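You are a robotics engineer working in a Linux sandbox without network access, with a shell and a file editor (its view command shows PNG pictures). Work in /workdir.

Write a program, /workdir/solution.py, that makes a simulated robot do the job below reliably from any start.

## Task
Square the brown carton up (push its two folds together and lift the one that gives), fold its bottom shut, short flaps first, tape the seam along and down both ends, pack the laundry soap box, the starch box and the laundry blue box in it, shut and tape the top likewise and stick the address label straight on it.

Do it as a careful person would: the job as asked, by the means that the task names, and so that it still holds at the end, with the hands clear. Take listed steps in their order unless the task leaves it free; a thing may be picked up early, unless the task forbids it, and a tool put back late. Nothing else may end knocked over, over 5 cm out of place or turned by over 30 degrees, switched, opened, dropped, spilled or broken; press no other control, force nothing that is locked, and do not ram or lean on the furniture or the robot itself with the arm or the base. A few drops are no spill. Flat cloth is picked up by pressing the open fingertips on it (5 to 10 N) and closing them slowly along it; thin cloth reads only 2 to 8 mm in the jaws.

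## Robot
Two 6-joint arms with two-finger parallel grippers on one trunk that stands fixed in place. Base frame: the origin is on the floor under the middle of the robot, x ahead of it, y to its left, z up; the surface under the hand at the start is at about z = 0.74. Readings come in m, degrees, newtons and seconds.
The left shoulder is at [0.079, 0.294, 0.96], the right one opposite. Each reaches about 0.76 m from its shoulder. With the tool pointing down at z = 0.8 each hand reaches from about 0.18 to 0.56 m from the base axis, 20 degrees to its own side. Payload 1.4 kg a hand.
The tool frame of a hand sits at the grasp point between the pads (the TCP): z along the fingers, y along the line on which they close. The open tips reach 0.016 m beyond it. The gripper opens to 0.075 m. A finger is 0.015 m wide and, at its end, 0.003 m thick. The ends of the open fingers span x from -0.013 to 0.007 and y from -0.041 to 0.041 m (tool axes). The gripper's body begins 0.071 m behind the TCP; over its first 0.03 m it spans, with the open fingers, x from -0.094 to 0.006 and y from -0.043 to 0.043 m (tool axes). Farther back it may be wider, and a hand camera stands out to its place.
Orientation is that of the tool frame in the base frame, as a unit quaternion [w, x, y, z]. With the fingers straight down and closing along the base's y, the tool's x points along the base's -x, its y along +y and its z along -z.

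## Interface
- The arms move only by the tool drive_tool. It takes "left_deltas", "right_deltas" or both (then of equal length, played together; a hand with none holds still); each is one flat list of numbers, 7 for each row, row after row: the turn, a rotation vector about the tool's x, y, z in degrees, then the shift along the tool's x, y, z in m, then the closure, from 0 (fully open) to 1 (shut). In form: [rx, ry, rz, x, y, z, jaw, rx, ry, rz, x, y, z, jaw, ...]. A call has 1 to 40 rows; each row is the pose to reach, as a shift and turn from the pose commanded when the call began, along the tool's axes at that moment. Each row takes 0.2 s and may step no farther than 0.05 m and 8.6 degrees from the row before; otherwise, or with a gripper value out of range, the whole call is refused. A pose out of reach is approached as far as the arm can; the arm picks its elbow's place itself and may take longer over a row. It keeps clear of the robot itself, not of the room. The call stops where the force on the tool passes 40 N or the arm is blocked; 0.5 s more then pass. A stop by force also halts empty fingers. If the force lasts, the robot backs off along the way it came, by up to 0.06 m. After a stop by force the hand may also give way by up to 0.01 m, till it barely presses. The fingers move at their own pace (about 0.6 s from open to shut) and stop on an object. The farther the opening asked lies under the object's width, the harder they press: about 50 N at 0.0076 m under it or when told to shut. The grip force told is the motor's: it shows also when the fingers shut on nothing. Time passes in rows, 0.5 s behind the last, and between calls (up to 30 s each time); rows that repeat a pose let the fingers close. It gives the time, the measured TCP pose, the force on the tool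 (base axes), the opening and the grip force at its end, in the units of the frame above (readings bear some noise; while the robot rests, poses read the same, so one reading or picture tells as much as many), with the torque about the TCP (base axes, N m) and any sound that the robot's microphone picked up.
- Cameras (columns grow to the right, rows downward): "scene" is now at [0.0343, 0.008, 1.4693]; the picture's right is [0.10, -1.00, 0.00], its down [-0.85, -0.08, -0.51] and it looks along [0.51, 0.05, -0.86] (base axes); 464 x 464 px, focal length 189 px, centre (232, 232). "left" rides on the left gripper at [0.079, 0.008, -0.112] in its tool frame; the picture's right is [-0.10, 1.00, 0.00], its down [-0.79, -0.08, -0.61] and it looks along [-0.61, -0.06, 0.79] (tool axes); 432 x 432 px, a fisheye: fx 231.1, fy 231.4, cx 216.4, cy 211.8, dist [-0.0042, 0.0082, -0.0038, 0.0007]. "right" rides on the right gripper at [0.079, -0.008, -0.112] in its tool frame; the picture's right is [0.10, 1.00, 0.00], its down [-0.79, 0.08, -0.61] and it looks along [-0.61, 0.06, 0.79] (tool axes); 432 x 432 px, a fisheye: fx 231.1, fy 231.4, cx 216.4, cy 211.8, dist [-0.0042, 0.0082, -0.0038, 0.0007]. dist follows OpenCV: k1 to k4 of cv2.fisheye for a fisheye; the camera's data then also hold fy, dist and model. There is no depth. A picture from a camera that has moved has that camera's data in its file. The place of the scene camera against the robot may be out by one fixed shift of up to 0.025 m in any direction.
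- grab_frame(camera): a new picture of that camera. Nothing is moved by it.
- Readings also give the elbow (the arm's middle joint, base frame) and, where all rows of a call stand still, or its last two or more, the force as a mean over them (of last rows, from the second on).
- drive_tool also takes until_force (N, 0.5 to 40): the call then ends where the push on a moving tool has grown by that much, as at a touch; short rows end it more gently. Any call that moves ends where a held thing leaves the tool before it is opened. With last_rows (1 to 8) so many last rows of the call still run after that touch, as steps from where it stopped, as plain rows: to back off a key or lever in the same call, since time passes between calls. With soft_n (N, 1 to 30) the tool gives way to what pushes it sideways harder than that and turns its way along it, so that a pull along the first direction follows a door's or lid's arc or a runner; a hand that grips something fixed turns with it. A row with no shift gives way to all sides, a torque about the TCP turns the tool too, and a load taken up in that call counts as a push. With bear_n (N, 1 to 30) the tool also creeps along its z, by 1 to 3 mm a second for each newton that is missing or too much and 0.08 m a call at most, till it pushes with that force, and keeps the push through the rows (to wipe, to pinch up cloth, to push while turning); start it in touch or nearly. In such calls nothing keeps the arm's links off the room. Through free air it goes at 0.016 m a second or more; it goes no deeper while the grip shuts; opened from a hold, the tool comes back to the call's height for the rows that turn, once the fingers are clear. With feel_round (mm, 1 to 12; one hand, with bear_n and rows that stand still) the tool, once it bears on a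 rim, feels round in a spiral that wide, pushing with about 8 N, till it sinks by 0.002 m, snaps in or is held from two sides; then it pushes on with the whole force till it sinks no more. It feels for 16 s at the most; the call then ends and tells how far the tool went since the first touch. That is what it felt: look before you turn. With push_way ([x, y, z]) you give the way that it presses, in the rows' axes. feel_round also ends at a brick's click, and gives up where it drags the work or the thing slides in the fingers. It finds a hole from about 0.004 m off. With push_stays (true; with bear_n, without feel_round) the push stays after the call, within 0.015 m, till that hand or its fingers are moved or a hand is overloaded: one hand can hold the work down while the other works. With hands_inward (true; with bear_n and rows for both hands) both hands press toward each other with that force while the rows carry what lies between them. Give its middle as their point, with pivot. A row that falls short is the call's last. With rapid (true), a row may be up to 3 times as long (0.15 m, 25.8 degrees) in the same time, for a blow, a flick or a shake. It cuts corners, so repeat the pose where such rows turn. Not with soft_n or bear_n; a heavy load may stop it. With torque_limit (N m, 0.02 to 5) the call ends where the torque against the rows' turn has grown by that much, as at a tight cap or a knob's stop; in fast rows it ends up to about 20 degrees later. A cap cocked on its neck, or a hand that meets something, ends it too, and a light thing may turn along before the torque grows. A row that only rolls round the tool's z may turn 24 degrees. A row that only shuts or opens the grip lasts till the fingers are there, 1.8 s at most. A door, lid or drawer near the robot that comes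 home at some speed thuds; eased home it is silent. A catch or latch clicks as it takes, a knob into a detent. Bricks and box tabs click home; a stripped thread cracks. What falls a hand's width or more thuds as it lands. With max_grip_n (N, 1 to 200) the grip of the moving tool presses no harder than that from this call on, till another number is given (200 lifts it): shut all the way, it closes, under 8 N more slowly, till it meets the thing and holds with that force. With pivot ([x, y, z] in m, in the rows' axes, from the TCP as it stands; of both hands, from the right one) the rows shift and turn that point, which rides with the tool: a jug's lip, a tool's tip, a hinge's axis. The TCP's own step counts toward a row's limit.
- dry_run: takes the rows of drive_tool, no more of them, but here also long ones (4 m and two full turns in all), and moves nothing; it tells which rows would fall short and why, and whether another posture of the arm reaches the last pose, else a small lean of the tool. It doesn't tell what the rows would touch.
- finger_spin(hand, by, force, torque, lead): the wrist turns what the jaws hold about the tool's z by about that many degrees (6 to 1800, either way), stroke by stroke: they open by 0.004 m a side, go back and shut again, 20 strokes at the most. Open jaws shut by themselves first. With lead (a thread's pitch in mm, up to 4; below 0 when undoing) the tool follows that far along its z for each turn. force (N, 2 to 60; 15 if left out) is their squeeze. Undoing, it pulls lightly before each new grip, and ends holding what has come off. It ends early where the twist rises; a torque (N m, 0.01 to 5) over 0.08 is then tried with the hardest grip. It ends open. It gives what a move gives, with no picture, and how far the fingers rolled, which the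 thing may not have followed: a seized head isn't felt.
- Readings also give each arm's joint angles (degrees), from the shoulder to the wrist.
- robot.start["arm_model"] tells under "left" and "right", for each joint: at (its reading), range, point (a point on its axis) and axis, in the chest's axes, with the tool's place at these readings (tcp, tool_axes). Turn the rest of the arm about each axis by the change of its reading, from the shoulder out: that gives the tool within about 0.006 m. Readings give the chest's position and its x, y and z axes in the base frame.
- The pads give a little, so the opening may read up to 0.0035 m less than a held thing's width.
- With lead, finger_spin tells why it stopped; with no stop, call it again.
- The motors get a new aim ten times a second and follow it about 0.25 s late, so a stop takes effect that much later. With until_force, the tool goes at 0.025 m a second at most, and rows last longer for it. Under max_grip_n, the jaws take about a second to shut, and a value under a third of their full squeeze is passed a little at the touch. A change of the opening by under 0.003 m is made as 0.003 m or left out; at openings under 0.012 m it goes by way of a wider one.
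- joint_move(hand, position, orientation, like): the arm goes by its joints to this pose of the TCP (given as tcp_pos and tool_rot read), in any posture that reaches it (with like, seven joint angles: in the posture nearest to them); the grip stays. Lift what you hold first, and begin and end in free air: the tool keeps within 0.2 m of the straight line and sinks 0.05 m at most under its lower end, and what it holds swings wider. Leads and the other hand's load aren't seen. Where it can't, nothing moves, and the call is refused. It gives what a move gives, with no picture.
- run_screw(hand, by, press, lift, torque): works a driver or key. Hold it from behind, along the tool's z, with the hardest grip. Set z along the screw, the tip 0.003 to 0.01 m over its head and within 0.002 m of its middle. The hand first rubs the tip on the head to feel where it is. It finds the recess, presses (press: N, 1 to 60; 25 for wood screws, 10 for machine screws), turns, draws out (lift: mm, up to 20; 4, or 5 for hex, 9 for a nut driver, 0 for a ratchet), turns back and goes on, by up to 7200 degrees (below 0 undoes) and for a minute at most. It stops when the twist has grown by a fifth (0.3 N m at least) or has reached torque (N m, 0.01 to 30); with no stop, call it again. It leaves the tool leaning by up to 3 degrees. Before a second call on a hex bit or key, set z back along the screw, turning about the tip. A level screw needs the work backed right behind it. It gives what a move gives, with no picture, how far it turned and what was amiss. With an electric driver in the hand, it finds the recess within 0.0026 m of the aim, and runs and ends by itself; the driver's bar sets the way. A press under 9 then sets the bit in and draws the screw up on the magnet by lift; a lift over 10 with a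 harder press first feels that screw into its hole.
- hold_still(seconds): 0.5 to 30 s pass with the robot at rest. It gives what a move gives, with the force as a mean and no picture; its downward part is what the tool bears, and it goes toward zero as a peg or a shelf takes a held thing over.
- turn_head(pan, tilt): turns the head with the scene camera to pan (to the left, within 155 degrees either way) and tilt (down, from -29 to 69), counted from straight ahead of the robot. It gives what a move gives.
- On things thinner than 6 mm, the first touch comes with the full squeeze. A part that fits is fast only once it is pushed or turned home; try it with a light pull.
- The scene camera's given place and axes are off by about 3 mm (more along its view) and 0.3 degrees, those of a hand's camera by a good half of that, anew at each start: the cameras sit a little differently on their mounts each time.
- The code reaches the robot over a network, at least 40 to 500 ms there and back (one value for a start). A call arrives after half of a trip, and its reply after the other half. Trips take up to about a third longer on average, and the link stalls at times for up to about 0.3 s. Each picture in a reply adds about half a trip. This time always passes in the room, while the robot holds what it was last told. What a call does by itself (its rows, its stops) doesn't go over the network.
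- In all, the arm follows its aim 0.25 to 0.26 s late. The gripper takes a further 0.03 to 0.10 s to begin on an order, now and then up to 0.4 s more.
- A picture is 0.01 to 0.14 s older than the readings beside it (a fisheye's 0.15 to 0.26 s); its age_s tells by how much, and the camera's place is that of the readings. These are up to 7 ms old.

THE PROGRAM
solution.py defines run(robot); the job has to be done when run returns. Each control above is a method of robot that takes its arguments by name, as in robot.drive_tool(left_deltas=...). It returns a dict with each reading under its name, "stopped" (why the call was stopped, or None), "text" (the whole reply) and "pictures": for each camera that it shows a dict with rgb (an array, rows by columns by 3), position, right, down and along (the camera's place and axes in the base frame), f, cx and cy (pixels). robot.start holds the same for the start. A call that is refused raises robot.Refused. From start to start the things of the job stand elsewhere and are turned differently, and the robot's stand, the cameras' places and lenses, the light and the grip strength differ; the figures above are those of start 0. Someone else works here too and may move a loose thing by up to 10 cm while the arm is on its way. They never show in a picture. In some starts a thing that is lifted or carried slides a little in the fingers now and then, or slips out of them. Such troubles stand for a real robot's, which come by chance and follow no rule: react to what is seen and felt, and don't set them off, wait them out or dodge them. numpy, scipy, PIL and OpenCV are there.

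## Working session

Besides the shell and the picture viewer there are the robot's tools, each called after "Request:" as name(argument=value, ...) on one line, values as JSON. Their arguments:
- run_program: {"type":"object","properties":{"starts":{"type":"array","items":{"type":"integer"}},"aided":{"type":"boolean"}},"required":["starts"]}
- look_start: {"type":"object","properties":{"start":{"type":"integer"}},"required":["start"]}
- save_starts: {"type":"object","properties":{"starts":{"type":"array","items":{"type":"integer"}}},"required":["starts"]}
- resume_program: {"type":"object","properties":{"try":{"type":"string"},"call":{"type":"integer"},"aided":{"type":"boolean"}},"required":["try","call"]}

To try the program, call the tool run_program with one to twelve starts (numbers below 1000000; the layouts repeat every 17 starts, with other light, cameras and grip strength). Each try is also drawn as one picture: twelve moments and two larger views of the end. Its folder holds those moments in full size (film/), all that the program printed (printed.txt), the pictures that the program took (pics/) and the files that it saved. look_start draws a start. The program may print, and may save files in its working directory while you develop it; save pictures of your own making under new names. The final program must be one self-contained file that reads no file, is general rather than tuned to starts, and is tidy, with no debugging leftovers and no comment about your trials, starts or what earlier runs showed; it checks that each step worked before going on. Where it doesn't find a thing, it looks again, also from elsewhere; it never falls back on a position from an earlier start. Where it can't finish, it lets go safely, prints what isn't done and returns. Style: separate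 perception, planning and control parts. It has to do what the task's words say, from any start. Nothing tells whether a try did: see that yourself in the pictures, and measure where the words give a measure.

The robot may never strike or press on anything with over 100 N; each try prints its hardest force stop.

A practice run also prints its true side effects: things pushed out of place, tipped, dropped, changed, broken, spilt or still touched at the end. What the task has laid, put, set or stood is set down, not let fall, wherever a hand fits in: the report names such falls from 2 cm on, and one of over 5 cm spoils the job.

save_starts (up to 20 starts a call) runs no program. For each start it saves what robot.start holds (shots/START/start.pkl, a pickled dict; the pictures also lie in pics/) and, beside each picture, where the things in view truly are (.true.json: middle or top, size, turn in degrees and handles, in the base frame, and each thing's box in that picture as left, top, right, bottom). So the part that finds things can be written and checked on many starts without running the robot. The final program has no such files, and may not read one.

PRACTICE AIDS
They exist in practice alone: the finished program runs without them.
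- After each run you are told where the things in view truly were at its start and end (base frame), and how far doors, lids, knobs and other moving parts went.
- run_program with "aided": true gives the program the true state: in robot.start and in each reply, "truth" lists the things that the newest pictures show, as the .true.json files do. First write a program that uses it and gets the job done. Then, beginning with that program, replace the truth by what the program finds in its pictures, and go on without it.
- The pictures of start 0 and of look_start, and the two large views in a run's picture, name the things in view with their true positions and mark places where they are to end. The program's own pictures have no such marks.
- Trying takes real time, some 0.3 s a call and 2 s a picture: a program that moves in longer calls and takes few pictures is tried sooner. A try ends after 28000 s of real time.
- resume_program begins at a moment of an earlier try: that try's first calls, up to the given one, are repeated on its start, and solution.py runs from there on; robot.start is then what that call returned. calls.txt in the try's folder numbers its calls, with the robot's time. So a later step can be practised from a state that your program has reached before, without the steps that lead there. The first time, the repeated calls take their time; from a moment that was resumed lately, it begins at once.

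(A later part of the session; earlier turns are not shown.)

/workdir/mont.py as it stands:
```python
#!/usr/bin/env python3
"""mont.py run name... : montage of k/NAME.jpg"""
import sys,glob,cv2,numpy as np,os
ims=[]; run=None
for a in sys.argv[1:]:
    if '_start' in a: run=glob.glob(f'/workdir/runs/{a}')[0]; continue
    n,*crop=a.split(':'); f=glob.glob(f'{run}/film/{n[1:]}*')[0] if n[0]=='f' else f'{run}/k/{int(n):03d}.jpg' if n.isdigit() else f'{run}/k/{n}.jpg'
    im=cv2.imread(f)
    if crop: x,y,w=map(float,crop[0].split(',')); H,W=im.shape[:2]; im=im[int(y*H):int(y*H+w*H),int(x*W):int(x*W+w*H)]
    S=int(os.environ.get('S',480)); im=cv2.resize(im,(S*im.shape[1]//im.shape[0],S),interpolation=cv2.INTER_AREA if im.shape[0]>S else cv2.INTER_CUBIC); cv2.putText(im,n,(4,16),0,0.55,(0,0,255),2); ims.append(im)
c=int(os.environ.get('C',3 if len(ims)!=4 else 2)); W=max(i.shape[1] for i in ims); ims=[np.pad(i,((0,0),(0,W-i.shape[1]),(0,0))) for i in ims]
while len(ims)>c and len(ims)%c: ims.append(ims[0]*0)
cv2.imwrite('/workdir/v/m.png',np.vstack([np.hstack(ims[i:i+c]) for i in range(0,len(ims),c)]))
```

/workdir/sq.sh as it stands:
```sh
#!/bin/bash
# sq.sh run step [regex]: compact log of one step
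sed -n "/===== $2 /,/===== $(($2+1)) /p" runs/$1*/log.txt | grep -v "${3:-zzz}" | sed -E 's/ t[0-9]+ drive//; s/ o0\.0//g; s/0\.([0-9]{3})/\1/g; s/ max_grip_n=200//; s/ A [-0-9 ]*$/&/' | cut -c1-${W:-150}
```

Request:
run_program(starts=[32,33,35,36,37,39,40,43,200,201,202,203], aided=true)

```text
start 32: the program ran to its end; ended at 1340 s after 615 calls; force stops 0; side effects: none; picture: runs/100_start32/film.png
truly, at the start (base frame, m): laundry soap box middle [0.426, -0.081, 0.755], turned 23.0 degrees; brown carton inside top [0.489, -0.224, 0.813], turned -125.0 degrees; starch box middle [0.534, 0.229, 0.758], turned 71.0 degrees; laundry blue box middle [0.406, 0.125, 0.757], turned -14.0 degrees; address label middle [0.58, 0.085, 0.815], turned -99.0 degrees; brown carton back bottom flap middle [0.375, -0.316, 0.751], turned to 0.0 degrees (shut 90.0, open 0.0); brown carton front bottom flap middle [0.454, -0.201, 0.742], turned to 0.0 degrees (shut 90.0, open 0.0); brown carton left bottom flap middle [0.475, -0.178, 0.748], turned to 0.0 degrees (shut 90.0, open 0.0); brown carton right bottom flap middle [0.361, -0.343, 0.744], turned to -0.0 degrees (shut 90.0, open 0.0); brown carton back wall middle [0.444, -0.363, 0.751], turned to 178.0 degrees (shut 90.0, open 0.0); brown carton left wall middle [0.54, -0.223, 0.748], turned to 2.0 degrees (shut 90.0, open 0.0); brown carton back top flap middle [0.513, -0.411, 0.751], turned to 0.0 degrees (shut 90.0, open 0.0); brown carton left top flap middle [0.606, -0.269, 0.748], turned to 0.0 degrees (shut 90.0, open 0.0); label feeder middle [0.606, 0.081, 0.777], turned -99.0 degrees
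truly, at the end (base frame, m): brown carton middle [0.525, -0.105, 0.79], turned -54.0 degrees; brown carton inside top [0.467, -0.147, 0.748], turned -54.0 degrees; address label middle [0.485, -0.134, 0.84], turned -145.0 degrees
truly, parts that move: brown carton back bottom flap turns from 90 (shut) to 0 (open) degrees: 0 at the start, -18 to 90.3 on the way, 90 at the end; brown carton front bottom flap turns from 90 (shut) to 0 (open) degrees: 0 at the start, -1.5 to 90.4 on the way, 90 at the end; brown carton left bottom flap turns from 90 (shut) to 0 (open) degrees: 0 at the start, 0 to 138.8 on the way, 89.7 at the end; brown carton right bottom flap turns from 90 (shut) to 0 (open) degrees: -0 at the start, -1.4 to 140.3 on the way, 89.7 at the end; brown carton back wall turns from 90 (shut) to 0 (open) degrees: 178 at the start, 45 to 178 on the way, 90.9 at the end; brown carton left wall turns from 90 (shut) to 0 (open) degrees: 2 at the start, 2 to 135 on the way, 89.1 at the end; brown carton back top flap turns from 90 (shut) to 0 (open) degrees: 0 at the start, 0 to 90.4 on the way, 90 at the end; brown carton left top flap turns from 90 (shut) to 0 (open) degrees: 0 at the start, 0 to 129.8 on the way, 90 at the end
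Mishap: a move was stopped in row 17 (left hand): the held thing left the tool; the commanded pose is now the measured one
Mishap: the carton doesn't open
The label covers 105% of its size on the carton and is 0.8 degrees off straight.
done 20

start 33: the program ran to its end; ended at 1213 s after 569 calls; force stops 0; side effects: none; picture: runs/100_start33/film.png
truly, at the start (base frame, m): brown carton middle [0.504, -0.197, 0.742], turned -83.0 degrees; laundry soap box middle [0.443, 0.046, 0.755], turned 3.0 degrees; brown carton inside top [0.462, -0.202, 0.813], turned -83.0 degrees; starch box middle [0.579, -0.018, 0.758], turned 142.0 degrees; laundry blue box middle [0.678, 0.075, 0.757], turned 169.0 degrees; address label middle [0.7, -0.056, 0.815], turned -102.0 degrees; brown carton left bottom flap middle [0.421, -0.177, 0.748], turned to 0.0 degrees (shut 90.0, open 0.0); brown carton front bottom flap middle [0.421, -0.208, 0.742], turned to 0.0 degrees (shut 90.0, open 0.0); brown carton back bottom flap middle [0.438, -0.346, 0.751], turned to 0.0 degrees (shut 90.0, open 0.0); brown carton left wall middle [0.5, -0.167, 0.748], turned to 2.0 degrees (shut 90.0, open 0.0); brown carton back wall middle [0.522, -0.336, 0.751], turned to 178.0 degrees (shut 90.0, open 0.0); brown carton left top flap middle [0.58, -0.157, 0.748], turned to 0.0 degrees (shut 90.0, open 0.0); brown carton front top flap middle [0.587, -0.187, 0.742], turned to 0.0 degrees (shut 90.0, open 0.0); brown carton back top flap middle [0.605, -0.325, 0.751], turned to 0.0 degrees (shut 90.0, open 0.0); label feeder middle [0.725, -0.062, 0.777], turned -102.0 degrees
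truly, at the end (base frame, m): brown carton middle [0.417, -0.211, 0.79], turned 128.0 degrees; brown carton inside top [0.473, -0.166, 0.748], turned 128.0 degrees; address label middle [0.457, -0.181, 0.84], turned -140.0 degrees
truly, parts that move: brown carton left bottom flap turns from 90 (shut) to 0 (open) degrees: 0 at the start, 0 to 114.2 on the way, 89.7 at the end; brown carton front bottom flap turns from 90 (shut) to 0 (open) degrees: 0 at the start, -1.4 to 90.4 on the way, 90 at the end; brown carton back bottom flap turns from 90 (shut) to 0 (open) degrees: 0 at the start, -18.5 to 90.4 on the way, 90 at the end; brown carton left wall turns from 90 (shut) to 0 (open) degrees: 2 at the start, 2 to 135 on the way, 87.2 at the end; brown carton back wall turns from 90 (shut) to 0 (open) degrees: 178 at the start, 45 to 178 on the way, 92.8 at the end; brown carton left top flap turns from 90 (shut) to 0 (open) degrees: 0 at the start, -12.4 to 128.3 on the way, 89.9 at the end; brown carton front top flap turns from 90 (shut) to 0 (open) degrees: 0 at the start, -2 to 90.4 on the way, 90.3 at the end; brown carton back top flap turns from 90 (shut) to 0 (open) degrees: 0 at the start, -0.6 to 90.4 on the way, 90.2 at the end
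Mishap: a short flap has not stayed folded
Mishap: the right hand finds no clear way
The label covers 102% of its size on the carton and is 1.7 degrees off straight.
done 20

start 35: the program ran to its end; ended at 1034 s after 566 calls; force stops 0; side effects: none; picture: runs/100_start35/film.png
truly, at the start (base frame, m): laundry soap box middle [0.372, 0.26, 0.755], turned -2.0 degrees; brown carton inside top [0.504, -0.099, 0.813], turned -122.0 degrees; starch box middle [0.349, -0.026, 0.758], turned 8.0 degrees; laundry blue box middle [0.432, 0.166, 0.757], turned -160.0 degrees; address label middle [0.57, 0.127, 0.815], turned -57.0 degrees; brown carton back bottom flap middle [0.394, -0.195, 0.751], turned to 0.0 degrees (shut 90.0, open 0.0); brown carton right bottom flap middle [0.381, -0.223, 0.744], turned to -0.0 degrees (shut 90.0, open 0.0); brown carton front bottom flap middle [0.469, -0.077, 0.742], turned to 0.0 degrees (shut 90.0, open 0.0); brown carton back wall middle [0.465, -0.24, 0.751], turned to 178.0 degrees (shut 90.0, open 0.0); brown carton left bottom flap middle [0.488, -0.054, 0.748], turned to 0.0 degrees (shut 90.0, open 0.0); brown carton left wall middle [0.556, -0.096, 0.748], turned to 2.0 degrees (shut 90.0, open 0.0); brown carton back top flap middle [0.536, -0.285, 0.751], turned to 0.0 degrees (shut 90.0, open 0.0); brown carton left top flap middle [0.623, -0.139, 0.748], turned to 0.0 degrees (shut 90.0, open 0.0); blue tape gun middle [0.488, -0.453, 0.769], turned 5.0 degrees; label feeder middle [0.592, 0.142, 0.777], turned -57.0 degrees
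truly, at the end (base frame, m): brown carton middle [0.373, -0.194, 0.79], turned 126.0 degrees; brown carton inside top [0.43, -0.151, 0.748], turned 126.0 degrees; address label middle [0.411, -0.166, 0.84], turned -143.0 degrees
truly, parts that move: brown carton back bottom flap turns from 90 (shut) to 0 (open) degrees: 0 at the start, -18.7 to 90.4 on the way, 90 at the end; brown carton right bottom flap turns from 90 (shut) to 0 (open) degrees: -0 at the start, -1.5 to 142.1 on the way, 89.7 at the end; brown carton front bottom flap turns from 90 (shut) to 0 (open) degrees: 0 at the start, -1.4 to 90.4 on the way, 90 at the end; brown carton back wall turns from 90 (shut) to 0 (open) degrees: 178 at the start, 45 to 178 on the way, 91.5 at the end; brown carton left bottom flap turns from 90 (shut) to 0 (open) degrees: 0 at the start, 0 to 139.8 on the way, 89.7 at the end; brown carton left wall turns from 90 (shut) to 0 (open) degrees: 2 at the start, 2 to 135 on the way, 88.5 at the end; brown carton back top flap turns from 90 (shut) to 0 (open) degrees: 0 at the start, -19.3 to 90.3 on the way, 90.2 at the end; brown carton left top flap turns from 90 (shut) to 0 (open) degrees: 0 at the start, 0 to 125.5 on the way, 89.9 at the end
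The label covers 105% of its size on the carton and is 1.3 degrees off straight.
done 20

start 36: the program ran to its end; ended at 1285 s after 550 calls; force stops 0; side effects: none; picture: runs/100_start36/film.png
truly, at the start (base frame, m): laundry soap box middle [0.445, 0.152, 0.755], turned 131.0 degrees; brown carton inside top [0.41, -0.292, 0.813], turned -93.0 degrees; starch box middle [0.403, -0.06, 0.758], turned -54.0 degrees; laundry blue box middle [0.668, 0.045, 0.757], turned 52.0 degrees; address label middle [0.546, -0.097, 0.815], turned -78.0 degrees; brown carton left bottom flap middle [0.374, -0.26, 0.748], turned to 0.0 degrees (shut 90.0, open 0.0); brown carton front bottom flap middle [0.368, -0.29, 0.742], turned to 0.0 degrees (shut 90.0, open 0.0); brown carton left wall middle [0.454, -0.263, 0.748], turned to 2.0 degrees (shut 90.0, open 0.0); brown carton back bottom flap middle [0.362, -0.429, 0.751], turned to 0.0 degrees (shut 90.0, open 0.0); brown carton left top flap middle [0.533, -0.267, 0.748], turned to 0.0 degrees (shut 90.0, open 0.0); brown carton back wall middle [0.445, -0.433, 0.751], turned to 178.0 degrees (shut 90.0, open 0.0); label feeder middle [0.571, -0.091, 0.777], turned -78.0 degrees; brown carton back top flap middle [0.529, -0.437, 0.751], turned to 0.0 degrees (shut 90.0, open 0.0)
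truly, at the end (base frame, m): brown carton middle [0.497, -0.189, 0.79], turned -50.0 degrees; address label middle [0.459, -0.221, 0.84], turned -138.0 degrees; brown carton back wall middle [0.391, -0.286, 0.79], turned to 92.8 degrees (shut 90.0, open 0.0); brown carton back top flap middle [0.419, -0.263, 0.838], turned to 90.0 degrees (shut 90.0, open 0.0); brown carton right top flap middle [0.485, -0.289, 0.834], turned to 90.0 degrees (shut 90.0, open 0.0)
truly, parts that move: brown carton left bottom flap turns from 90 (shut) to 0 (open) degrees: 0 at the start, 0 to 138.5 on the way, 89.7 at the end; brown carton front bottom flap turns from 90 (shut) to 0 (open) degrees: 0 at the start, -1.4 to 90.3 on the way, 90 at the end; brown carton left wall turns from 90 (shut) to 0 (open) degrees: 2 at the start, 2 to 135 on the way, 87.2 at the end; brown carton back bottom flap turns from 90 (shut) to 0 (open) degrees: 0 at the start, -13.5 to 90.4 on the way, 90 at the end; brown carton left top flap turns from 90 (shut) to 0 (open) degrees: 0 at the start, 0 to 131.9 on the way, 90 at the end; brown carton back wall turns from 90 (shut) to 0 (open) degrees: 178 at the start, 45 to 178 on the way, 92.8 at the end; brown carton back top flap turns from 90 (shut) to 0 (open) degrees: 0 at the start, -0.2 to 90.4 on the way, 90 at the end; brown carton front top flap turns from 90 (shut) to 0 (open) degrees: 0 at the start, -13.6 to 90.4 on the way, 90.3 at the end
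The label covers 103% of its size on the carton and is 1.6 degrees off straight.
done 20

start 37: the program ran to its end; ended at 1104 s after 590 calls; force stops 0; side effects: none; picture: runs/100_start37/film.png
truly, at the start (base frame, m): brown carton middle [0.382, -0.169, 0.742], turned -62.0 degrees; laundry soap box middle [0.408, 0.114, 0.755], turned -2.0 degrees; brown carton inside top [0.345, -0.189, 0.813], turned -62.0 degrees; starch box middle [0.368, 0.264, 0.758], turned 86.0 degrees; laundry blue box middle [0.298, 0.144, 0.757], turned -147.0 degrees; address label middle [0.58, 0.116, 0.815], turned -66.0 degrees; brown carton left bottom flap middle [0.297, -0.181, 0.748], turned to 0.0 degrees (shut 90.0, open 0.0); brown carton front bottom flap middle [0.308, -0.209, 0.742], turned to 0.0 degrees (shut 90.0, open 0.0); brown carton left wall middle [0.367, -0.143, 0.748], turned to 2.0 degrees (shut 90.0, open 0.0); brown carton back bottom flap middle [0.374, -0.332, 0.751], turned to 0.0 degrees (shut 90.0, open 0.0); brown carton back wall middle [0.448, -0.293, 0.751], turned to 178.0 degrees (shut 90.0, open 0.0); brown carton left top flap middle [0.438, -0.105, 0.748], turned to 0.0 degrees (shut 90.0, open 0.0); brown carton front top flap middle [0.456, -0.13, 0.742], turned to 0.0 degrees (shut 90.0, open 0.0); brown carton back top flap middle [0.522, -0.253, 0.751], turned to 0.0 degrees (shut 90.0, open 0.0); label feeder middle [0.603, 0.127, 0.777], turned -66.0 degrees; blue tape gun middle [0.438, -0.503, 0.769], turned 5.0 degrees
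truly, at the end (base frame, m): brown carton middle [0.503, -0.089, 0.79], turned -53.0 degrees; brown carton inside top [0.446, -0.132, 0.748], turned -53.0 degrees; address label middle [0.465, -0.117, 0.841], turned -144.0 degrees; blue tape gun middle [0.438, -0.505, 0.769], turned 6.0 degrees
truly, parts that move: brown carton left bottom flap turns from 90 (shut) to 0 (open) degrees: 0 at the start, 0 to 141.1 on the way, 89.7 at the end; brown carton front bottom flap turns from 90 (shut) to 0 (open) degrees: 0 at the start, -1.5 to 90.4 on the way, 90 at the end; brown carton left wall turns from 90 (shut) to 0 (open) degrees: 2 at the start, 2 to 135 on the way, 87.3 at the end; brown carton back bottom flap turns from 90 (shut) to 0 (open) degrees: 0 at the start, -17 to 90.4 on the way, 90 at the end; brown carton back wall turns from 90 (shut) to 0 (open) degrees: 178 at the start, 45 to 178 on the way, 92.7 at the end; brown carton left top flap turns from 90 (shut) to 0 (open) degrees: 0 at the start, 0 to 131.6 on the way, 90 at the end; brown carton front top flap turns from 90 (shut) to 0 (open) degrees: 0 at the start, -17.9 to 90.3 on the way, 90.3 at the end; brown carton back top flap turns from 90 (shut) to 0 (open) degrees: 0 at the start, 0 to 90.4 on the way, 90.1 at the end
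Mishap: a move was stopped in row 5 (left hand): the held thing left the tool; the commanded pose is now the measured one
Mishap: the laundry soap box is not where it should be
The label covers 105% of its size on the carton and is 0.0 degrees off straight.
done 20

start 39: the program ran to its end; ended at 1062 s after 527 calls; force stops 0; side effects: none; picture: runs/100_start39/film.png
truly, at the start (base frame, m): brown carton middle [0.431, -0.103, 0.742], turned -56.0 degrees; laundry soap box middle [0.341, 0.11, 0.755], turned -89.0 degrees; brown carton inside top [0.396, -0.127, 0.813], turned -56.0 degrees; starch box middle [0.489, 0.152, 0.758], turned 89.0 degrees; laundry blue box middle [0.408, 0.132, 0.757], turned -81.0 degrees; address label middle [0.597, 0.08, 0.815], turned -90.0 degrees; brown carton left bottom flap middle [0.347, -0.123, 0.748], turned to 0.0 degrees (shut 90.0, open 0.0); brown carton front bottom flap middle [0.361, -0.15, 0.742], turned to 0.0 degrees (shut 90.0, open 0.0); brown carton left wall middle [0.414, -0.078, 0.748], turned to 2.0 degrees (shut 90.0, open 0.0); brown carton left top flap middle [0.481, -0.034, 0.748], turned to 0.0 degrees (shut 90.0, open 0.0); brown carton back bottom flap middle [0.438, -0.266, 0.751], turned to 0.0 degrees (shut 90.0, open 0.0); brown carton front top flap middle [0.5, -0.057, 0.742], turned to 0.0 degrees (shut 90.0, open 0.0); brown carton back wall middle [0.508, -0.22, 0.751], turned to 178.0 degrees (shut 90.0, open 0.0); label feeder middle [0.623, 0.08, 0.777], turned -90.0 degrees; brown carton back top flap middle [0.578, -0.173, 0.751], turned to 0.0 degrees (shut 90.0, open 0.0)
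truly, at the end (base frame, m): brown carton middle [0.502, -0.125, 0.79], turned -53.0 degrees; brown carton inside top [0.445, -0.169, 0.748], turned -53.0 degrees; address label middle [0.465, -0.156, 0.84], turned -144.0 degrees
truly, parts that move: brown carton left bottom flap turns from 90 (shut) to 0 (open) degrees: 0 at the start, 0 to 140.9 on the way, 89.7 at the end; brown carton front bottom flap turns from 90 (shut) to 0 (open) degrees: 0 at the start, -1.5 to 90.4 on the way, 90 at the end; brown carton left wall turns from 90 (shut) to 0 (open) degrees: 2 at the start, 2 to 135 on the way, 87.8 at the end; brown carton left top flap turns from 90 (shut) to 0 (open) degrees: 0 at the start, 0 to 132.6 on the way, 90 at the end; brown carton back bottom flap turns from 90 (shut) to 0 (open) degrees: 0 at the start, -21.5 to 90.4 on the way, 90 at the end; brown carton front top flap turns from 90 (shut) to 0 (open) degrees: 0 at the start, -21.6 to 90.3 on the way, 90.3 at the end; brown carton back wall turns from 90 (shut) to 0 (open) degrees: 178 at the start, 45 to 178 on the way, 92.2 at the end; brown carton back top flap turns from 90 (shut) to 0 (open) degrees: 0 at the start, 0 to 90.4 on the way, 90.1 at the end
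Mishap: the right hand finds no clear way
The label covers 112% of its size on the carton and is 0.0 degrees off straight.
done 20

start 40: the program ran to its end; ended at 1063 s after 549 calls; force stops 0; side effects: none; picture: runs/100_start40/film.png
truly, at the start (base frame, m): laundry soap box middle [0.31, -0.007, 0.755], turned -36.0 degrees; brown carton inside top [0.486, -0.144, 0.813], turned -125.0 degrees; starch box middle [0.46, 0.056, 0.758], turned -74.0 degrees; laundry blue box middle [0.33, 0.202, 0.757], turned 34.0 degrees; address label middle [0.566, 0.073, 0.815], turned -90.0 degrees; brown carton back bottom flap middle [0.372, -0.235, 0.751], turned to 0.0 degrees (shut 90.0, open 0.0); brown carton right bottom flap middle [0.358, -0.262, 0.744], turned to -0.0 degrees (shut 90.0, open 0.0); brown carton back wall middle [0.441, -0.283, 0.751], turned to 178.0 degrees (shut 90.0, open 0.0); brown carton front bottom flap middle [0.452, -0.12, 0.742], turned to 0.0 degrees (shut 90.0, open 0.0); brown carton left bottom flap middle [0.472, -0.098, 0.748], turned to 0.0 degrees (shut 90.0, open 0.0); brown carton left wall middle [0.538, -0.143, 0.748], turned to 2.0 degrees (shut 90.0, open 0.0); brown carton back top flap middle [0.51, -0.331, 0.751], turned to 0.0 degrees (shut 90.0, open 0.0); brown carton left top flap middle [0.603, -0.189, 0.748], turned to 0.0 degrees (shut 90.0, open 0.0)
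truly, at the end (base frame, m): brown carton middle [0.358, -0.212, 0.79], turned 129.0 degrees; brown carton inside top [0.414, -0.166, 0.748], turned 129.0 degrees; address label middle [0.398, -0.183, 0.841], turned -142.0 degrees; blue tape gun middle [0.443, -0.553, 0.769], turned 6.0 degrees; brown carton front top flap middle [0.386, -0.189, 0.838], turned to 90.3 degrees (shut 90.0, open 0.0)
truly, parts that move: brown carton back bottom flap turns from 90 (shut) to 0 (open) degrees: 0 at the start, -18.3 to 90.4 on the way, 90 at the end; brown carton right bottom flap turns from 90 (shut) to 0 (open) degrees: -0 at the start, -0.7 to 144.4 on the way, 89.7 at the end; brown carton back wall turns from 90 (shut) to 0 (open) degrees: 178 at the start, 45 to 178 on the way, 91.1 at the end; brown carton front bottom flap turns from 90 (shut) to 0 (open) degrees: 0 at the start, -1.4 to 90.4 on the way, 90 at the end; brown carton left bottom flap turns from 90 (shut) to 0 (open) degrees: 0 at the start, 0 to 141.7 on the way, 89.7 at the end; brown carton left wall turns from 90 (shut) to 0 (open) degrees: 2 at the start, 2 to 135 on the way, 88.9 at the end; brown carton back top flap turns from 90 (shut) to 0 (open) degrees: 0 at the start, -21.2 to 90.3 on the way, 90.2 at the end; brown carton left top flap turns from 90 (shut) to 0 (open) degrees: 0 at the start, 0 to 126.6 on the way, 89.9 at the end
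The label covers 104% of its size on the carton and is 1.3 degrees off straight.
done 20

start 43: the program ran to its end; ended at 1111 s after 528 calls; force stops 0; side effects: none; picture: runs/100_start43/film.png
truly, at the start (base frame, m): brown carton middle [0.389, -0.046, 0.742], turned -104.0 degrees; laundry soap box middle [0.346, 0.198, 0.755], turned -71.0 degrees; brown carton inside top [0.348, -0.036, 0.813], turned -104.0 degrees; starch box middle [0.322, 0.378, 0.758], turned -30.0 degrees; laundry blue box middle [0.469, 0.107, 0.757], turned -4.0 degrees; address label middle [0.52, 0.222, 0.815], turned -98.0 degrees; label feeder middle [0.546, 0.219, 0.777], turned -98.0 degrees; brown carton back bottom flap middle [0.275, -0.162, 0.751], turned to 0.0 degrees (shut 90.0, open 0.0); brown carton front bottom flap middle [0.308, -0.026, 0.742], turned to 0.0 degrees (shut 90.0, open 0.0); brown carton left bottom flap middle [0.319, 0.002, 0.748], turned to 0.0 degrees (shut 90.0, open 0.0); brown carton back wall middle [0.356, -0.182, 0.751], turned to 178.0 degrees (shut 90.0, open 0.0); brown carton left wall middle [0.396, -0.017, 0.748], turned to 2.0 degrees (shut 90.0, open 0.0); brown carton back top flap middle [0.438, -0.202, 0.751], turned to 0.0 degrees (shut 90.0, open 0.0); brown carton left top flap middle [0.474, -0.035, 0.748], turned to 0.0 degrees (shut 90.0, open 0.0); brown carton front top flap middle [0.471, -0.066, 0.742], turned to 0.0 degrees (shut 90.0, open 0.0); blue tape gun middle [0.388, -0.403, 0.769], turned 5.0 degrees
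truly, at the end (base frame, m): brown carton middle [0.372, -0.228, 0.79], turned 130.0 degrees; brown carton inside top [0.427, -0.182, 0.748], turned 130.0 degrees; address label middle [0.408, -0.197, 0.84], turned -139.0 degrees; blue tape gun middle [0.392, -0.404, 0.769], turned 5.0 degrees; brown carton front top flap middle [0.399, -0.205, 0.838], turned to 90.2 degrees (shut 90.0, open 0.0)
truly, parts that move: brown carton back bottom flap turns from 90 (shut) to 0 (open) degrees: 0 at the start, -29.5 to 90.4 on the way, 90 at the end; brown carton front bottom flap turns from 90 (shut) to 0 (open) degrees: 0 at the start, -1.3 to 90.4 on the way, 90 at the end; brown carton left bottom flap turns from 90 (shut) to 0 (open) degrees: 0 at the start, 0 to 143.6 on the way, 89.7 at the end; brown carton back wall turns from 90 (shut) to 0 (open) degrees: 178 at the start, 45 to 178 on the way, 91.2 at the end; brown carton left wall turns from 90 (shut) to 0 (open) degrees: 2 at the start, 2 to 135 on the way, 88.8 at the end; brown carton back top flap turns from 90 (shut) to 0 (open) degrees: 0 at the start, -21.1 to 90.4 on the way, 90.2 at the end; brown carton left top flap turns from 90 (shut) to 0 (open) degrees: 0 at the start, 0 to 128.3 on the way, 89.9 at the end; brown carton front top flap turns from 90 (shut) to 0 (open) degrees: 0 at the start, 0 to 90.3 on the way, 90.2 at the end
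The label covers 103% of its size on the carton and is 1.2 degrees off straight.
done 20

start 200: the program ran to its end; ended at 999 s after 574 calls; force stops 0; side effects: none; picture: runs/100_start200/film.png
truly, at the start (base frame, m): brown carton middle [0.493, -0.137, 0.742], turned -77.0 degrees; laundry soap box middle [0.449, 0.066, 0.755], turned 2.0 degrees; brown carton inside top [0.452, -0.147, 0.813], turned -77.0 degrees; starch box middle [0.368, 0.193, 0.758], turned 167.0 degrees; laundry blue box middle [0.5, 0.289, 0.757], turned -77.0 degrees; address label middle [0.566, 0.174, 0.815], turned -89.0 degrees; brown carton left bottom flap middle [0.408, -0.126, 0.748], turned to 0.0 degrees (shut 90.0, open 0.0); brown carton front bottom flap middle [0.411, -0.157, 0.742], turned to 0.0 degrees (shut 90.0, open 0.0); brown carton left wall middle [0.486, -0.108, 0.748], turned to 2.0 degrees (shut 90.0, open 0.0); brown carton back bottom flap middle [0.444, -0.293, 0.751], turned to 0.0 degrees (shut 90.0, open 0.0); brown carton left top flap middle [0.564, -0.089, 0.748], turned to 0.0 degrees (shut 90.0, open 0.0); brown carton back wall middle [0.525, -0.273, 0.751], turned to 178.0 degrees (shut 90.0, open 0.0); brown carton front top flap middle [0.574, -0.118, 0.742], turned to 0.0 degrees (shut 90.0, open 0.0); label feeder middle [0.592, 0.174, 0.777], turned -89.0 degrees; brown carton back top flap middle [0.607, -0.254, 0.751], turned to 0.0 degrees (shut 90.0, open 0.0)
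truly, at the end (base frame, m): brown carton middle [0.469, -0.095, 0.79], turned -58.0 degrees; brown carton inside top [0.408, -0.133, 0.748], turned -58.0 degrees; address label middle [0.429, -0.119, 0.84], turned -149.0 degrees; brown carton back wall middle [0.351, -0.177, 0.79], turned to 92.8 degrees (shut 90.0, open 0.0)
truly, parts that move: brown carton left bottom flap turns from 90 (shut) to 0 (open) degrees: 0 at the start, 0 to 144.3 on the way, 89.7 at the end; brown carton front bottom flap turns from 90 (shut) to 0 (open) degrees: 0 at the start, -1.5 to 90.4 on the way, 90 at the end; brown carton left wall turns from 90 (shut) to 0 (open) degrees: 2 at the start, 2 to 135 on the way, 87.2 at the end; brown carton back bottom flap turns from 90 (shut) to 0 (open) degrees: 0 at the start, -17.1 to 90.4 on the way, 90 at the end; brown carton left top flap turns from 90 (shut) to 0 (open) degrees: 0 at the start, 0 to 132.3 on the way, 90 at the end; brown carton back wall turns from 90 (shut) to 0 (open) degrees: 178 at the start, 45 to 178 on the way, 92.8 at the end; brown carton front top flap turns from 90 (shut) to 0 (open) degrees: 0 at the start, -19.8 to 90.4 on the way, 90.3 at the end; brown carton back top flap turns from 90 (shut) to 0 (open) degrees: 0 at the start, -1.5 to 90.4 on the way, 90.1 at the end
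Mishap: the right hand finds no clear way
The label covers 105% of its size on the carton and is 0.6 degrees off straight.
done 20

start 201: the program ran to its end; ended at 1074 s after 539 calls; force stops 0; side effects: none; picture: runs/100_start201/film.png
truly, at the start (base frame, m): brown carton middle [0.337, -0.164, 0.742], turned -75.0 degrees; laundry soap box middle [0.468, 0.249, 0.755], turned -4.0 degrees; brown carton inside top [0.296, -0.175, 0.813], turned -75.0 degrees; starch box middle [0.333, 0.058, 0.758], turned 55.0 degrees; laundry blue box middle [0.322, 0.25, 0.757], turned -122.0 degrees; address label middle [0.505, 0.065, 0.815], turned -85.0 degrees; brown carton left wall middle [0.329, -0.135, 0.748], turned to 2.0 degrees (shut 90.0, open 0.0); brown carton back wall middle [0.373, -0.299, 0.751], turned to 178.0 degrees (shut 90.0, open 0.0); brown carton left bottom flap middle [0.252, -0.156, 0.748], turned to 0.0 degrees (shut 90.0, open 0.0); brown carton front bottom flap middle [0.256, -0.186, 0.742], turned to 0.0 degrees (shut 90.0, open 0.0); brown carton left top flap middle [0.406, -0.114, 0.748], turned to 0.0 degrees (shut 90.0, open 0.0); brown carton front top flap middle [0.418, -0.142, 0.742], turned to 0.0 degrees (shut 90.0, open 0.0); brown carton back bottom flap middle [0.292, -0.321, 0.751], turned to 0.0 degrees (shut 90.0, open 0.0); brown carton back top flap middle [0.454, -0.278, 0.751], turned to 0.0 degrees (shut 90.0, open 0.0); label feeder middle [0.531, 0.067, 0.777], turned -85.0 degrees; blue tape gun middle [0.438, -0.503, 0.769], turned 5.0 degrees
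truly, at the end (base frame, m): brown carton middle [0.481, -0.111, 0.79], turned -54.0 degrees; brown carton inside top [0.424, -0.153, 0.748], turned -54.0 degrees; address label middle [0.439, -0.136, 0.842], turned -145.0 degrees; blue tape gun middle [0.44, -0.501, 0.769], turned 6.0 degrees
truly, parts that move: brown carton left wall turns from 90 (shut) to 0 (open) degrees: 2 at the start, 2 to 135 on the way, 87.9 at the end; brown carton back wall turns from 90 (shut) to 0 (open) degrees: 178 at the start, 45 to 178 on the way, 92.1 at the end; brown carton left bottom flap turns from 90 (shut) to 0 (open) degrees: 0 at the start, 0 to 141.5 on the way, 89.7 at the end; brown carton front bottom flap turns from 90 (shut) to 0 (open) degrees: 0 at the start, -1.5 to 90.4 on the way, 90 at the end; brown carton left top flap turns from 90 (shut) to 0 (open) degrees: 0 at the start, 0 to 128.3 on the way, 90 at the end; brown carton front top flap turns from 90 (shut) to 0 (open) degrees: 0 at the start, -20.7 to 90.4 on the way, 90.3 at the end; brown carton back bottom flap turns from 90 (shut) to 0 (open) degrees: 0 at the start, -20 to 90.3 on the way, 90 at the end; brown carton back top flap turns from 90 (shut) to 0 (open) degrees: 0 at the start, 0 to 90.4 on the way, 90 at the end
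Mishap: the starch box is not where it should be
The label covers 105% of its size on the carton and is 1.7 degrees off straight.
done 20

start 202: the program ran to its end; ended at 996 s after 557 calls; force stops 0; side effects: none; picture: runs/100_start202/film.png
truly, at the start (base frame, m): laundry soap box middle [0.426, -0.081, 0.755], turned 23.0 degrees; brown carton inside top [0.489, -0.224, 0.813], turned -125.0 degrees; starch box middle [0.534, 0.229, 0.758], turned 71.0 degrees; laundry blue box middle [0.406, 0.125, 0.757], turned -14.0 degrees; address label middle [0.58, 0.085, 0.815], turned -99.0 degrees; brown carton back bottom flap middle [0.375, -0.316, 0.751], turned to 0.0 degrees (shut 90.0, open 0.0); brown carton front bottom flap middle [0.454, -0.201, 0.742], turned to 0.0 degrees (shut 90.0, open 0.0); brown carton left bottom flap middle [0.475, -0.178, 0.748], turned to 0.0 degrees (shut 90.0, open 0.0); brown carton right bottom flap middle [0.361, -0.343, 0.744], turned to -0.0 degrees (shut 90.0, open 0.0); brown carton back wall middle [0.444, -0.363, 0.751], turned to 178.0 degrees (shut 90.0, open 0.0); brown carton left wall middle [0.54, -0.223, 0.748], turned to 2.0 degrees (shut 90.0, open 0.0); brown carton back top flap middle [0.513, -0.411, 0.751], turned to 0.0 degrees (shut 90.0, open 0.0); brown carton left top flap middle [0.606, -0.269, 0.748], turned to 0.0 degrees (shut 90.0, open 0.0); blue tape gun middle [0.538, -0.553, 0.769], turned 5.0 degrees; label feeder middle [0.606, 0.081, 0.777], turned -99.0 degrees
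truly, at the end (base frame, m): brown carton middle [0.398, -0.197, 0.79], turned 125.0 degrees; brown carton inside top [0.457, -0.155, 0.748], turned 125.0 degrees; address label middle [0.435, -0.169, 0.84], turned -145.0 degrees
truly, parts that move: brown carton back bottom flap turns from 90 (shut) to 0 (open) degrees: 0 at the start, -18.6 to 90.4 on the way, 90 at the end; brown carton front bottom flap turns from 90 (shut) to 0 (open) degrees: 0 at the start, -1.4 to 90.4 on the way, 90 at the end; brown carton left bottom flap turns from 90 (shut) to 0 (open) degrees: 0 at the start, 0 to 146.2 on the way, 89.7 at the end; brown carton right bottom flap turns from 90 (shut) to 0 (open) degrees: -0 at the start, -1.5 to 143.7 on the way, 89.7 at the end; brown carton back wall turns from 90 (shut) to 0 (open) degrees: 178 at the start, 45 to 178 on the way, 92.8 at the end; brown carton left wall turns from 90 (shut) to 0 (open) degrees: 2 at the start, 2 to 135 on the way, 87.2 at the end; brown carton back top flap turns from 90 (shut) to 0 (open) degrees: 0 at the start, -13 to 90.4 on the way, 90.2 at the end; brown carton left top flap turns from 90 (shut) to 0 (open) degrees: 0 at the start, 0 to 129.9 on the way, 89.9 at the end
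The label covers 102% of its size on the carton and is 0.6 degrees off straight.
done 20

start 203: the program ran to its end; ended at 1314 s after 651 calls; force stops 2, the hardest at 40 N; side effects: none; picture: runs/100_start203/film.png
truly, at the start (base frame, m): brown carton middle [0.504, -0.197, 0.742], turned -83.0 degrees; laundry soap box middle [0.443, 0.046, 0.755], turned 3.0 degrees; brown carton inside top [0.462, -0.202, 0.813], turned -83.0 degrees; starch box middle [0.579, -0.018, 0.758], turned 142.0 degrees; laundry blue box middle [0.678, 0.075, 0.757], turned 169.0 degrees; address label middle [0.7, -0.056, 0.815], turned -102.0 degrees; brown carton left bottom flap middle [0.421, -0.177, 0.748], turned to 0.0 degrees (shut 90.0, open 0.0); brown carton front bottom flap middle [0.421, -0.208, 0.742], turned to 0.0 degrees (shut 90.0, open 0.0); brown carton left wall middle [0.5, -0.167, 0.748], turned to 2.0 degrees (shut 90.0, open 0.0); brown carton back bottom flap middle [0.438, -0.346, 0.751], turned to 0.0 degrees (shut 90.0, open 0.0); brown carton back wall middle [0.522, -0.336, 0.751], turned to 178.0 degrees (shut 90.0, open 0.0); brown carton left top flap middle [0.58, -0.157, 0.748], turned to 0.0 degrees (shut 90.0, open 0.0); brown carton front top flap middle [0.587, -0.187, 0.742], turned to 0.0 degrees (shut 90.0, open 0.0); brown carton back top flap middle [0.605, -0.325, 0.751], turned to 0.0 degrees (shut 90.0, open 0.0)
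truly, at the end (base frame, m): brown carton middle [0.547, -0.11, 0.79], turned -53.0 degrees; address label middle [0.524, -0.118, 0.84], turned -147.0 degrees; brown carton back top flap middle [0.464, -0.18, 0.838], turned to 90.0 degrees (shut 90.0, open 0.0); brown carton right top flap middle [0.53, -0.21, 0.834], turned to 90.0 degrees (shut 90.0, open 0.0); brown carton front top flap middle [0.518, -0.131, 0.838], turned to 90.3 degrees (shut 90.0, open 0.0); brown carton left top flap middle [0.453, -0.102, 0.834], turned to 90.0 degrees (shut 90.0, open 0.0); brown carton back wall middle [0.436, -0.201, 0.79], turned to 92.8 degrees (shut 90.0, open 0.0); brown carton right wall middle [0.552, -0.237, 0.79], turned to 87.2 degrees (shut 90.0, open 0.0); brown carton left wall middle [0.43, -0.074, 0.79], turned to 87.2 degrees (shut 90.0, open 0.0); label feeder middle [0.725, -0.062, 0.777], turned -102.0 degrees
truly, parts that move: brown carton left bottom flap turns from 90 (shut) to 0 (open) degrees: 0 at the start, 0 to 142.7 on the way, 89.7 at the end; brown carton front bottom flap turns from 90 (shut) to 0 (open) degrees: 0 at the start, -1.4 to 90.4 on the way, 90 at the end; brown carton left wall turns from 90 (shut) to 0 (open) degrees: 2 at the start, 2 to 135 on the way, 87.2 at the end; brown carton back bottom flap turns from 90 (shut) to 0 (open) degrees: 0 at the start, -18 to 90.4 on the way, 90 at the end; brown carton back wall turns from 90 (shut) to 0 (open) degrees: 178 at the start, 45 to 178 on the way, 92.8 at the end; brown carton left top flap turns from 90 (shut) to 0 (open) degrees: 0 at the start, 0 to 134.4 on the way, 90 at the end; brown carton front top flap turns from 90 (shut) to 0 (open) degrees: 0 at the start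, -15.9 to 90.4 on the way, 90.3 at the end; brown carton back top flap turns from 90 (shut) to 0 (open) degrees: 0 at the start, -0.4 to 90.3 on the way, 90 at the end
Mishap: a move was stopped in row 3 (right hand): the force on the tool passed its limit at 40 N (the readings are from after the stop); the commanded pose is now the measured one
Mishap: something is in the way of the right hand
Mishap: a move was stopped in row 1 (left hand): the force on the tool passed its limit at 40 N (the readings are from after the stop); the commanded pose is now the measured one
The label covers 75% of its size on the carton and is 4.0 degrees off straight.
Mishap: the label doesn't lie flat and straight on the carton
The label covers 75% of its size on the carton and is 3.6 degrees off straight.
Mishap: the label doesn't lie flat and straight on the carton
The label covers 75% of its size on the carton and is 3.2 degrees off straight.
Mishap: the label doesn't lie flat and straight on the carton
The label covers 75% of its size on the carton and is 3.8 degrees off straight.
Mishap: the label doesn't lie flat and straight on the carton
The label covers 75% of its size on the carton and is 3.8 degrees off straight.
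Mishap: the label doesn't lie flat and straight on the carton
The label covers 75% of its size on the carton and is 3.2 degrees off straight.
Mishap: the label doesn't lie flat and straight on the carton
The label covers 76% of its size on the carton and is 3.4 degrees off straight.
Mishap: the label doesn't lie flat and straight on the carton
FAILED 19 press the label down the label doesn't lie flat and straight on the carton
```

```bash
cd /workdir; for r in 203 33 39 200; do echo "== $r"; grep -n 'MISHAP' runs/100_start$r/log.txt | head -3 | cut -c1-120; done; echo; W=150 ./sq.sh 100_start203 17; W=150 ./sq.sh 100_start203 18
```

```text
== 203
138:113 # MISHAP a move was stopped in row 3 (right hand): the force on the tool passed its limit at 40 N (the readings 
156:128 # MISHAP something is in the way of the right hand
708:558 # MISHAP a move was stopped in row 1 (left hand): the force on the tool passed its limit at 40 N (the readings a
== 33
87:69 # MISHAP a short flap has not stayed folded
295:230 # MISHAP the right hand finds no clear way
== 39
250:191 # MISHAP the right hand finds no clear way
== 200
295:228 # MISHAP the right hand finds no clear way

550 # ===== 17 take the label real 2032
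550 # plan_label left c6.0 side=1 yaw=0 tilt=29 camera=1 (0s)
551 L23 L[609 -031 808 F -2 2 1 o26.2] 
552 look left carton 27/0.89 [1 6 0] feeder 112/0.76 [0 7 1] A 87 90 90 90 90 90 90 90 90
553 L3 L[623 -039 819 F -3 2 2 o26.2] 
554 L2 L[623 -039 816 F -4 2 1 o26.2] 
555 look left carton 22/0.92 [1 6 0] feeder 166/0.82 [1 7 1] A 87 90 90 90 90 90 90 90 90
556 L5 L[647 -044 818 F -4 1 2 o26.2] 
557 L2 L[648 -046 817 F -3 1 2 o26.2] 
558 L1 L[651 -047 830 F -2 1 0 o0.3]  !! stopped in row 1 (left hand): the force on the tool passed its limit at 40 N (the readings are from after the
558 # MISHAP a move was stopped in row 1 (left hand): the force on the tool passed its limit at 40 N (the readings are from after the stop); the comma
559 t1037 hold_ seconds=1 
560 L23 L[129 510 1.002 F -0 2 0 o0.3] 
561 look scene carton 43/0.92 [1 6 0] A 87 90 90 90 90 90 90 90 90
561 # plan_view right c0.1 azimuth=180 elevation=75 distance=0.34 roll=45 aside=-22 (0s)
562 R25 R[408 -124 978 F -2 -1 -0] 
563 look right carton 86/0.86 [1 6 0] A 87 90 90 90 90 90 90 90 90
563 look right carton 86/0.86 [1 6 0] A 87 90 90 90 90 90 90 90 90
564 R25 R[118 -517 995 F 0 -1 -1] 
564 # plan_label left c4.0 side=1 yaw=-30 tilt=14 camera=1 (0s)
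565 L22 L[614 -003 810 F -4 1 3 o24.8] 
566 look left carton 16/0.88 [1 6 0] A 87 90 90 90 90 90 90 90 90
567 L3 L[629 -014 813 F -2 1 2 o24.8] 
568 look left feeder 90/0.72 [-0 10 1] A 87 90 90 90 90 90 90 90 90
569 L5 L[650 -023 815 F -4 2 2 o24.8] 
570 L1 L[650 -022 810 F -1 0 -0 o0.3] 
571 L30 L[624 -016 950 F 0 -0 -2 o0.3] 
572 look left  A 87 90 90 90 90 90 90 90 90
572 # ===== 18 stick the label on real 2102
572 # ===== 18 stick the label on real 2102
573 L7 L[509 -088 922 F -4 2 1 o0.3] 
574 look left gun 61/0.35 [2 3 -0] carton 114/0.88 [0 6 0] A 87 90 90 90 90 90 90 90 90
575 L2 L[503 -086 910 F -2 2 1 o0.3] 
576 L2 L[501 -086 909 F 2 -1 0 o0.3] 
577 L2 L[503 -087 912 F -0 -1 -1 o0.3] 
578 L15 L[497 -081 847 F -2 0 2 o0.3] 
578 # plan_label_press right c0.7 azimuth=20.4 tilt=25 roll=0 (0s)
579 R15 R[519 -167 883 F 3 0 1] 
580 R8 R[523 -164 852 F -1 0 16] 
581 L3 L[497 -082 854 F 1 -0 2 o13.6] 
582 L12 L[480 -035 893 F 2 -1 -2 o14.0] 
583 R4 R[525 -165 869 F 0 1 -2] 
584 L21 L[130 512 1.001 F 1 -1 -1 o14.0] 
584 # ===== 19 press the label down real 2137
```

```bash
cd /workdir; ls runs/100_start203/k | grep jpg | tail -22 | tr '\n' ' '; S=400 C=3 ./mont.py 100_start203 552 555 566 568 574 $(ls runs/100_start203/k | grep '^[0-9]*.jpg' | tail -1 | cut -c1-3)
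```

```text
588.jpg 591.jpg 593.jpg 598.jpg 601.jpg 603.jpg 608.jpg 611.jpg 613.jpg 618.jpg 621.jpg 623.jpg 628.jpg 631.jpg 633.jpg 638.jpg 641.jpg 643.jpg 648.jpg end_left.jpg end_right.jpg end_scene.jpg 
```

View /workdir/v/m.png

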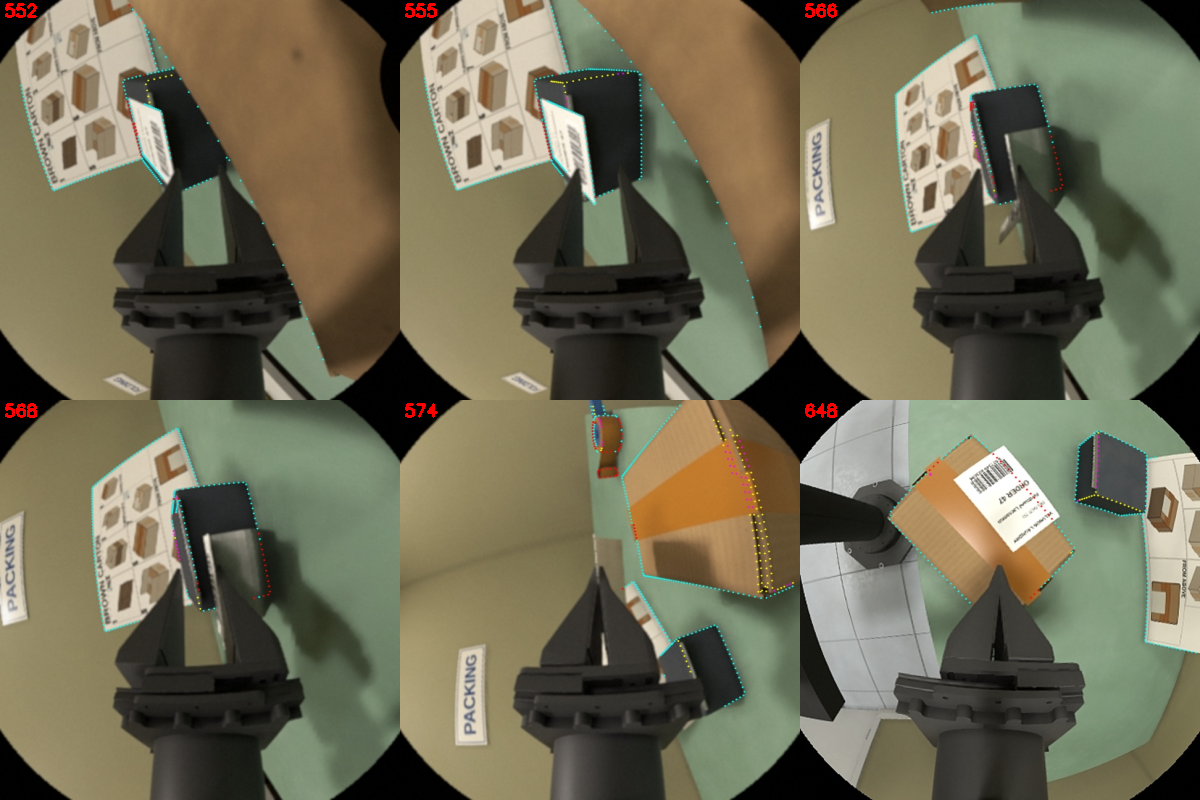

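```bash
cd /workdir; grep -h "plan_label left" runs/09[2-5]*/log.txt runs/100*/log.txt | sed 's/.*side/side/; s/ (.*//' | sort | uniq -c | sort -rn | head -14; for r in "203 113" "203 128" "33 69" "33 230" "39 191" "200 228"; do set -- $r; echo "== $1"; awk -v n=$2 '$1>=n-5 && $1<=n' runs/100_start$1/log.txt | grep -v 'roll' | sed 's/ drive / /; s/ A 8.*//; s/!!.*//' | cut -c1-170; done
```

```text
      5 side=1 yaw=0 tilt=19 camera=-1
      4 side=1 yaw=-30 tilt=14 camera=1
      3 side=-1 yaw=-30 tilt=14 camera=1
      2 side=1 yaw=0 tilt=14 camera=-1
      2 side=1 yaw=-15 tilt=24 camera=1
      2 side=-1 yaw=-30 tilt=14 camera=-1
      1 side=1 yaw=0 tilt=29 camera=1
      1 side=1 yaw=0 tilt=19 camera=1
      1 side=1 yaw=0 tilt=14 camera=1
      1 side=1 yaw=-30 tilt=14 camera=-1
      1 side=1 yaw=-15 tilt=14 camera=1
      1 side=1 yaw=-15 tilt=14 camera=-1
      1 side=-1 yaw=0 tilt=24 camera=-1
      1 side=-1 yaw=0 tilt=19 camera=1
== 203
108 t229 R3 R[0.505 -0.159 0.953 F 1 0 2 o0.0] 
109 t230 R5 R[0.497 -0.161 0.937 F -3 -0 16 o0.0] B89,74,88,0 @0.417 -0.206 0.859 y-52 t90
110 t232 L7 R7 L[0.441 -0.087 0.918 F -3 3 -0 o12.3] R[0.497 -0.162 0.932 F 2 1 15 o0.0] B89,80,89,0 T0,2,0,0 @0.418 -0.205 0.859 y-52 t90
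110 # pressed at [-8. 56. 12.] 50
111 t234 L5 L[0.401 -0.059 0.915 F 2 -3 -4 o12.3] sq87 B89,83,90,0 T0,0,0,0 @0.396 -0.186 0.859 y-50 t90
112 t235 R3 R[0.480 -0.150 0.923 F -5 1 26 o0.0] B89,84,90,0 @0.396 -0.185 0.859 y-50 t90
113 t237 L13 L[0.365 -0.032 0.917 F -2 1 1 o18.9] sq88 B90,89,90,0 T0,1,0,0 @0.386 -0.174 0.859 y-48 t90 
113 # MISHAP a move was stopped in row 3 (right hand): the force on the tool passed its limit at 40 N (the readings are from after the stop); the commanded pose is now th
== 203
123 look right carton 142/0.90 [2 7 1]
124 t267 R12 R[0.127 -0.520 1.000 F -0 1 -0 o0.0] 
124 # plan_sliding right c0.6 wall=1 skew=-30 camera=1 (0s)
125 t272 R15 R[0.480 -0.182 0.981 F 4 -4 18 o38.8] B85,50,89,4 @0.384 -0.176 0.859 y-48 t90
126 look right carton 159/0.85 [2 7 1]
127 t274 R3 R[0.480 -0.163 0.971 F 6 -4 26 o38.1] sq89 B86,49,88,25 T0,0,0,10 @0.365 -0.179 0.858 y-45 t90
128 t274 joint hand=right position=[0.4805, -0.1625, 0.971] like=[-2.527993636305318, 36.68113316342034, 0.0, 80.5295151970058, 52.561083849271114, 31.848694590474217, 39
128 # MISHAP something is in the way of the right hand
== 33
64 t154 R16 R[0.425 -0.068 1.000 F -0 0 0 o0.0] T0,0,0,1 @0.424 -0.207 0.859 y-52 t90
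65 look right carton 98/0.90 [8 -8 1] A 77 0 -6 0 0 0 0 0 0
66 t156 R2 R[0.431 -0.071 0.989 F -0 1 2 o0.0] 
67 t162 R26 R[0.456 -0.139 0.855 F -5 -1 0 o0.0] sq87 B89,-6,0,-1 T0,1,0,1 @0.403 -0.198 0.859 y-61 t90
68 t165 R11 R[0.453 -0.122 1.010 F -0 -0 -1 o0.0] sq86 B54,-6,0,-1 @0.402 -0.191 0.859 y-60 t90
69 look right gun 26/0.43 carton 187/0.83 [7 -9 1]
69 # MISHAP a short flap has not stayed folded
== 33
225 t454 R4 R[0.367 0.013 1.009 F -3 4 -6 o21.7] 
226 look right gun 75/0.85 [6 -15 6]
227 t456 R4 R[0.378 -0.003 1.018 F -3 5 -5 o21.7] T0,1,0,1 @0.440 -0.223 0.859 y-48 t90 
228 t458 R4 R[0.361 0.019 1.021 F -2 -3 -5 o21.7] 
229 t460 L5 L[0.497 -0.072 0.927 F -1 -0 -1 o0.0] 
230 t465 L23 L[0.118 0.526 0.998 F -1 1 1 o0.0] 
230 # MISHAP the right hand finds no clear way
== 39
186 t332 R4 R[0.300 0.044 1.026 F -2 6 -4 o21.8] 
187 look right gun 67/0.88 [2 -7 7]
188 t334 R4 R[0.312 0.027 1.035 F -2 4 -5 o21.8] @0.383 -0.200 0.859 y-51 t90 
189 t336 R4 R[0.293 0.050 1.037 F -1 -3 -5 o21.8] 
190 t338 L5 L[0.439 -0.059 0.935 F 0 -0 -1 o0.0] 
191 t343 L23 L[0.097 0.535 1.005 F 0 3 1 o0.0] 
191 # MISHAP the right hand finds no clear way
== 200
223 t354 R4 R[0.296 0.058 1.016 F -2 6 -4 o21.7] 
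224 look right gun 63/0.90 [3 -14 6]
225 t356 R4 R[0.305 0.043 1.024 F -1 6 -4 o21.7] @0.356 -0.185 0.859 y-53 t90 
226 t357 R4 R[0.288 0.066 1.020 F 0 -2 -4 o21.7] 
227 t359 L5 L[0.422 -0.029 0.934 F -2 -0 -1 o0.0] 
228 t364 L22 L[0.116 0.522 0.999 F 0 3 0 o0.0] 
228 # MISHAP the right hand finds no clear way
```

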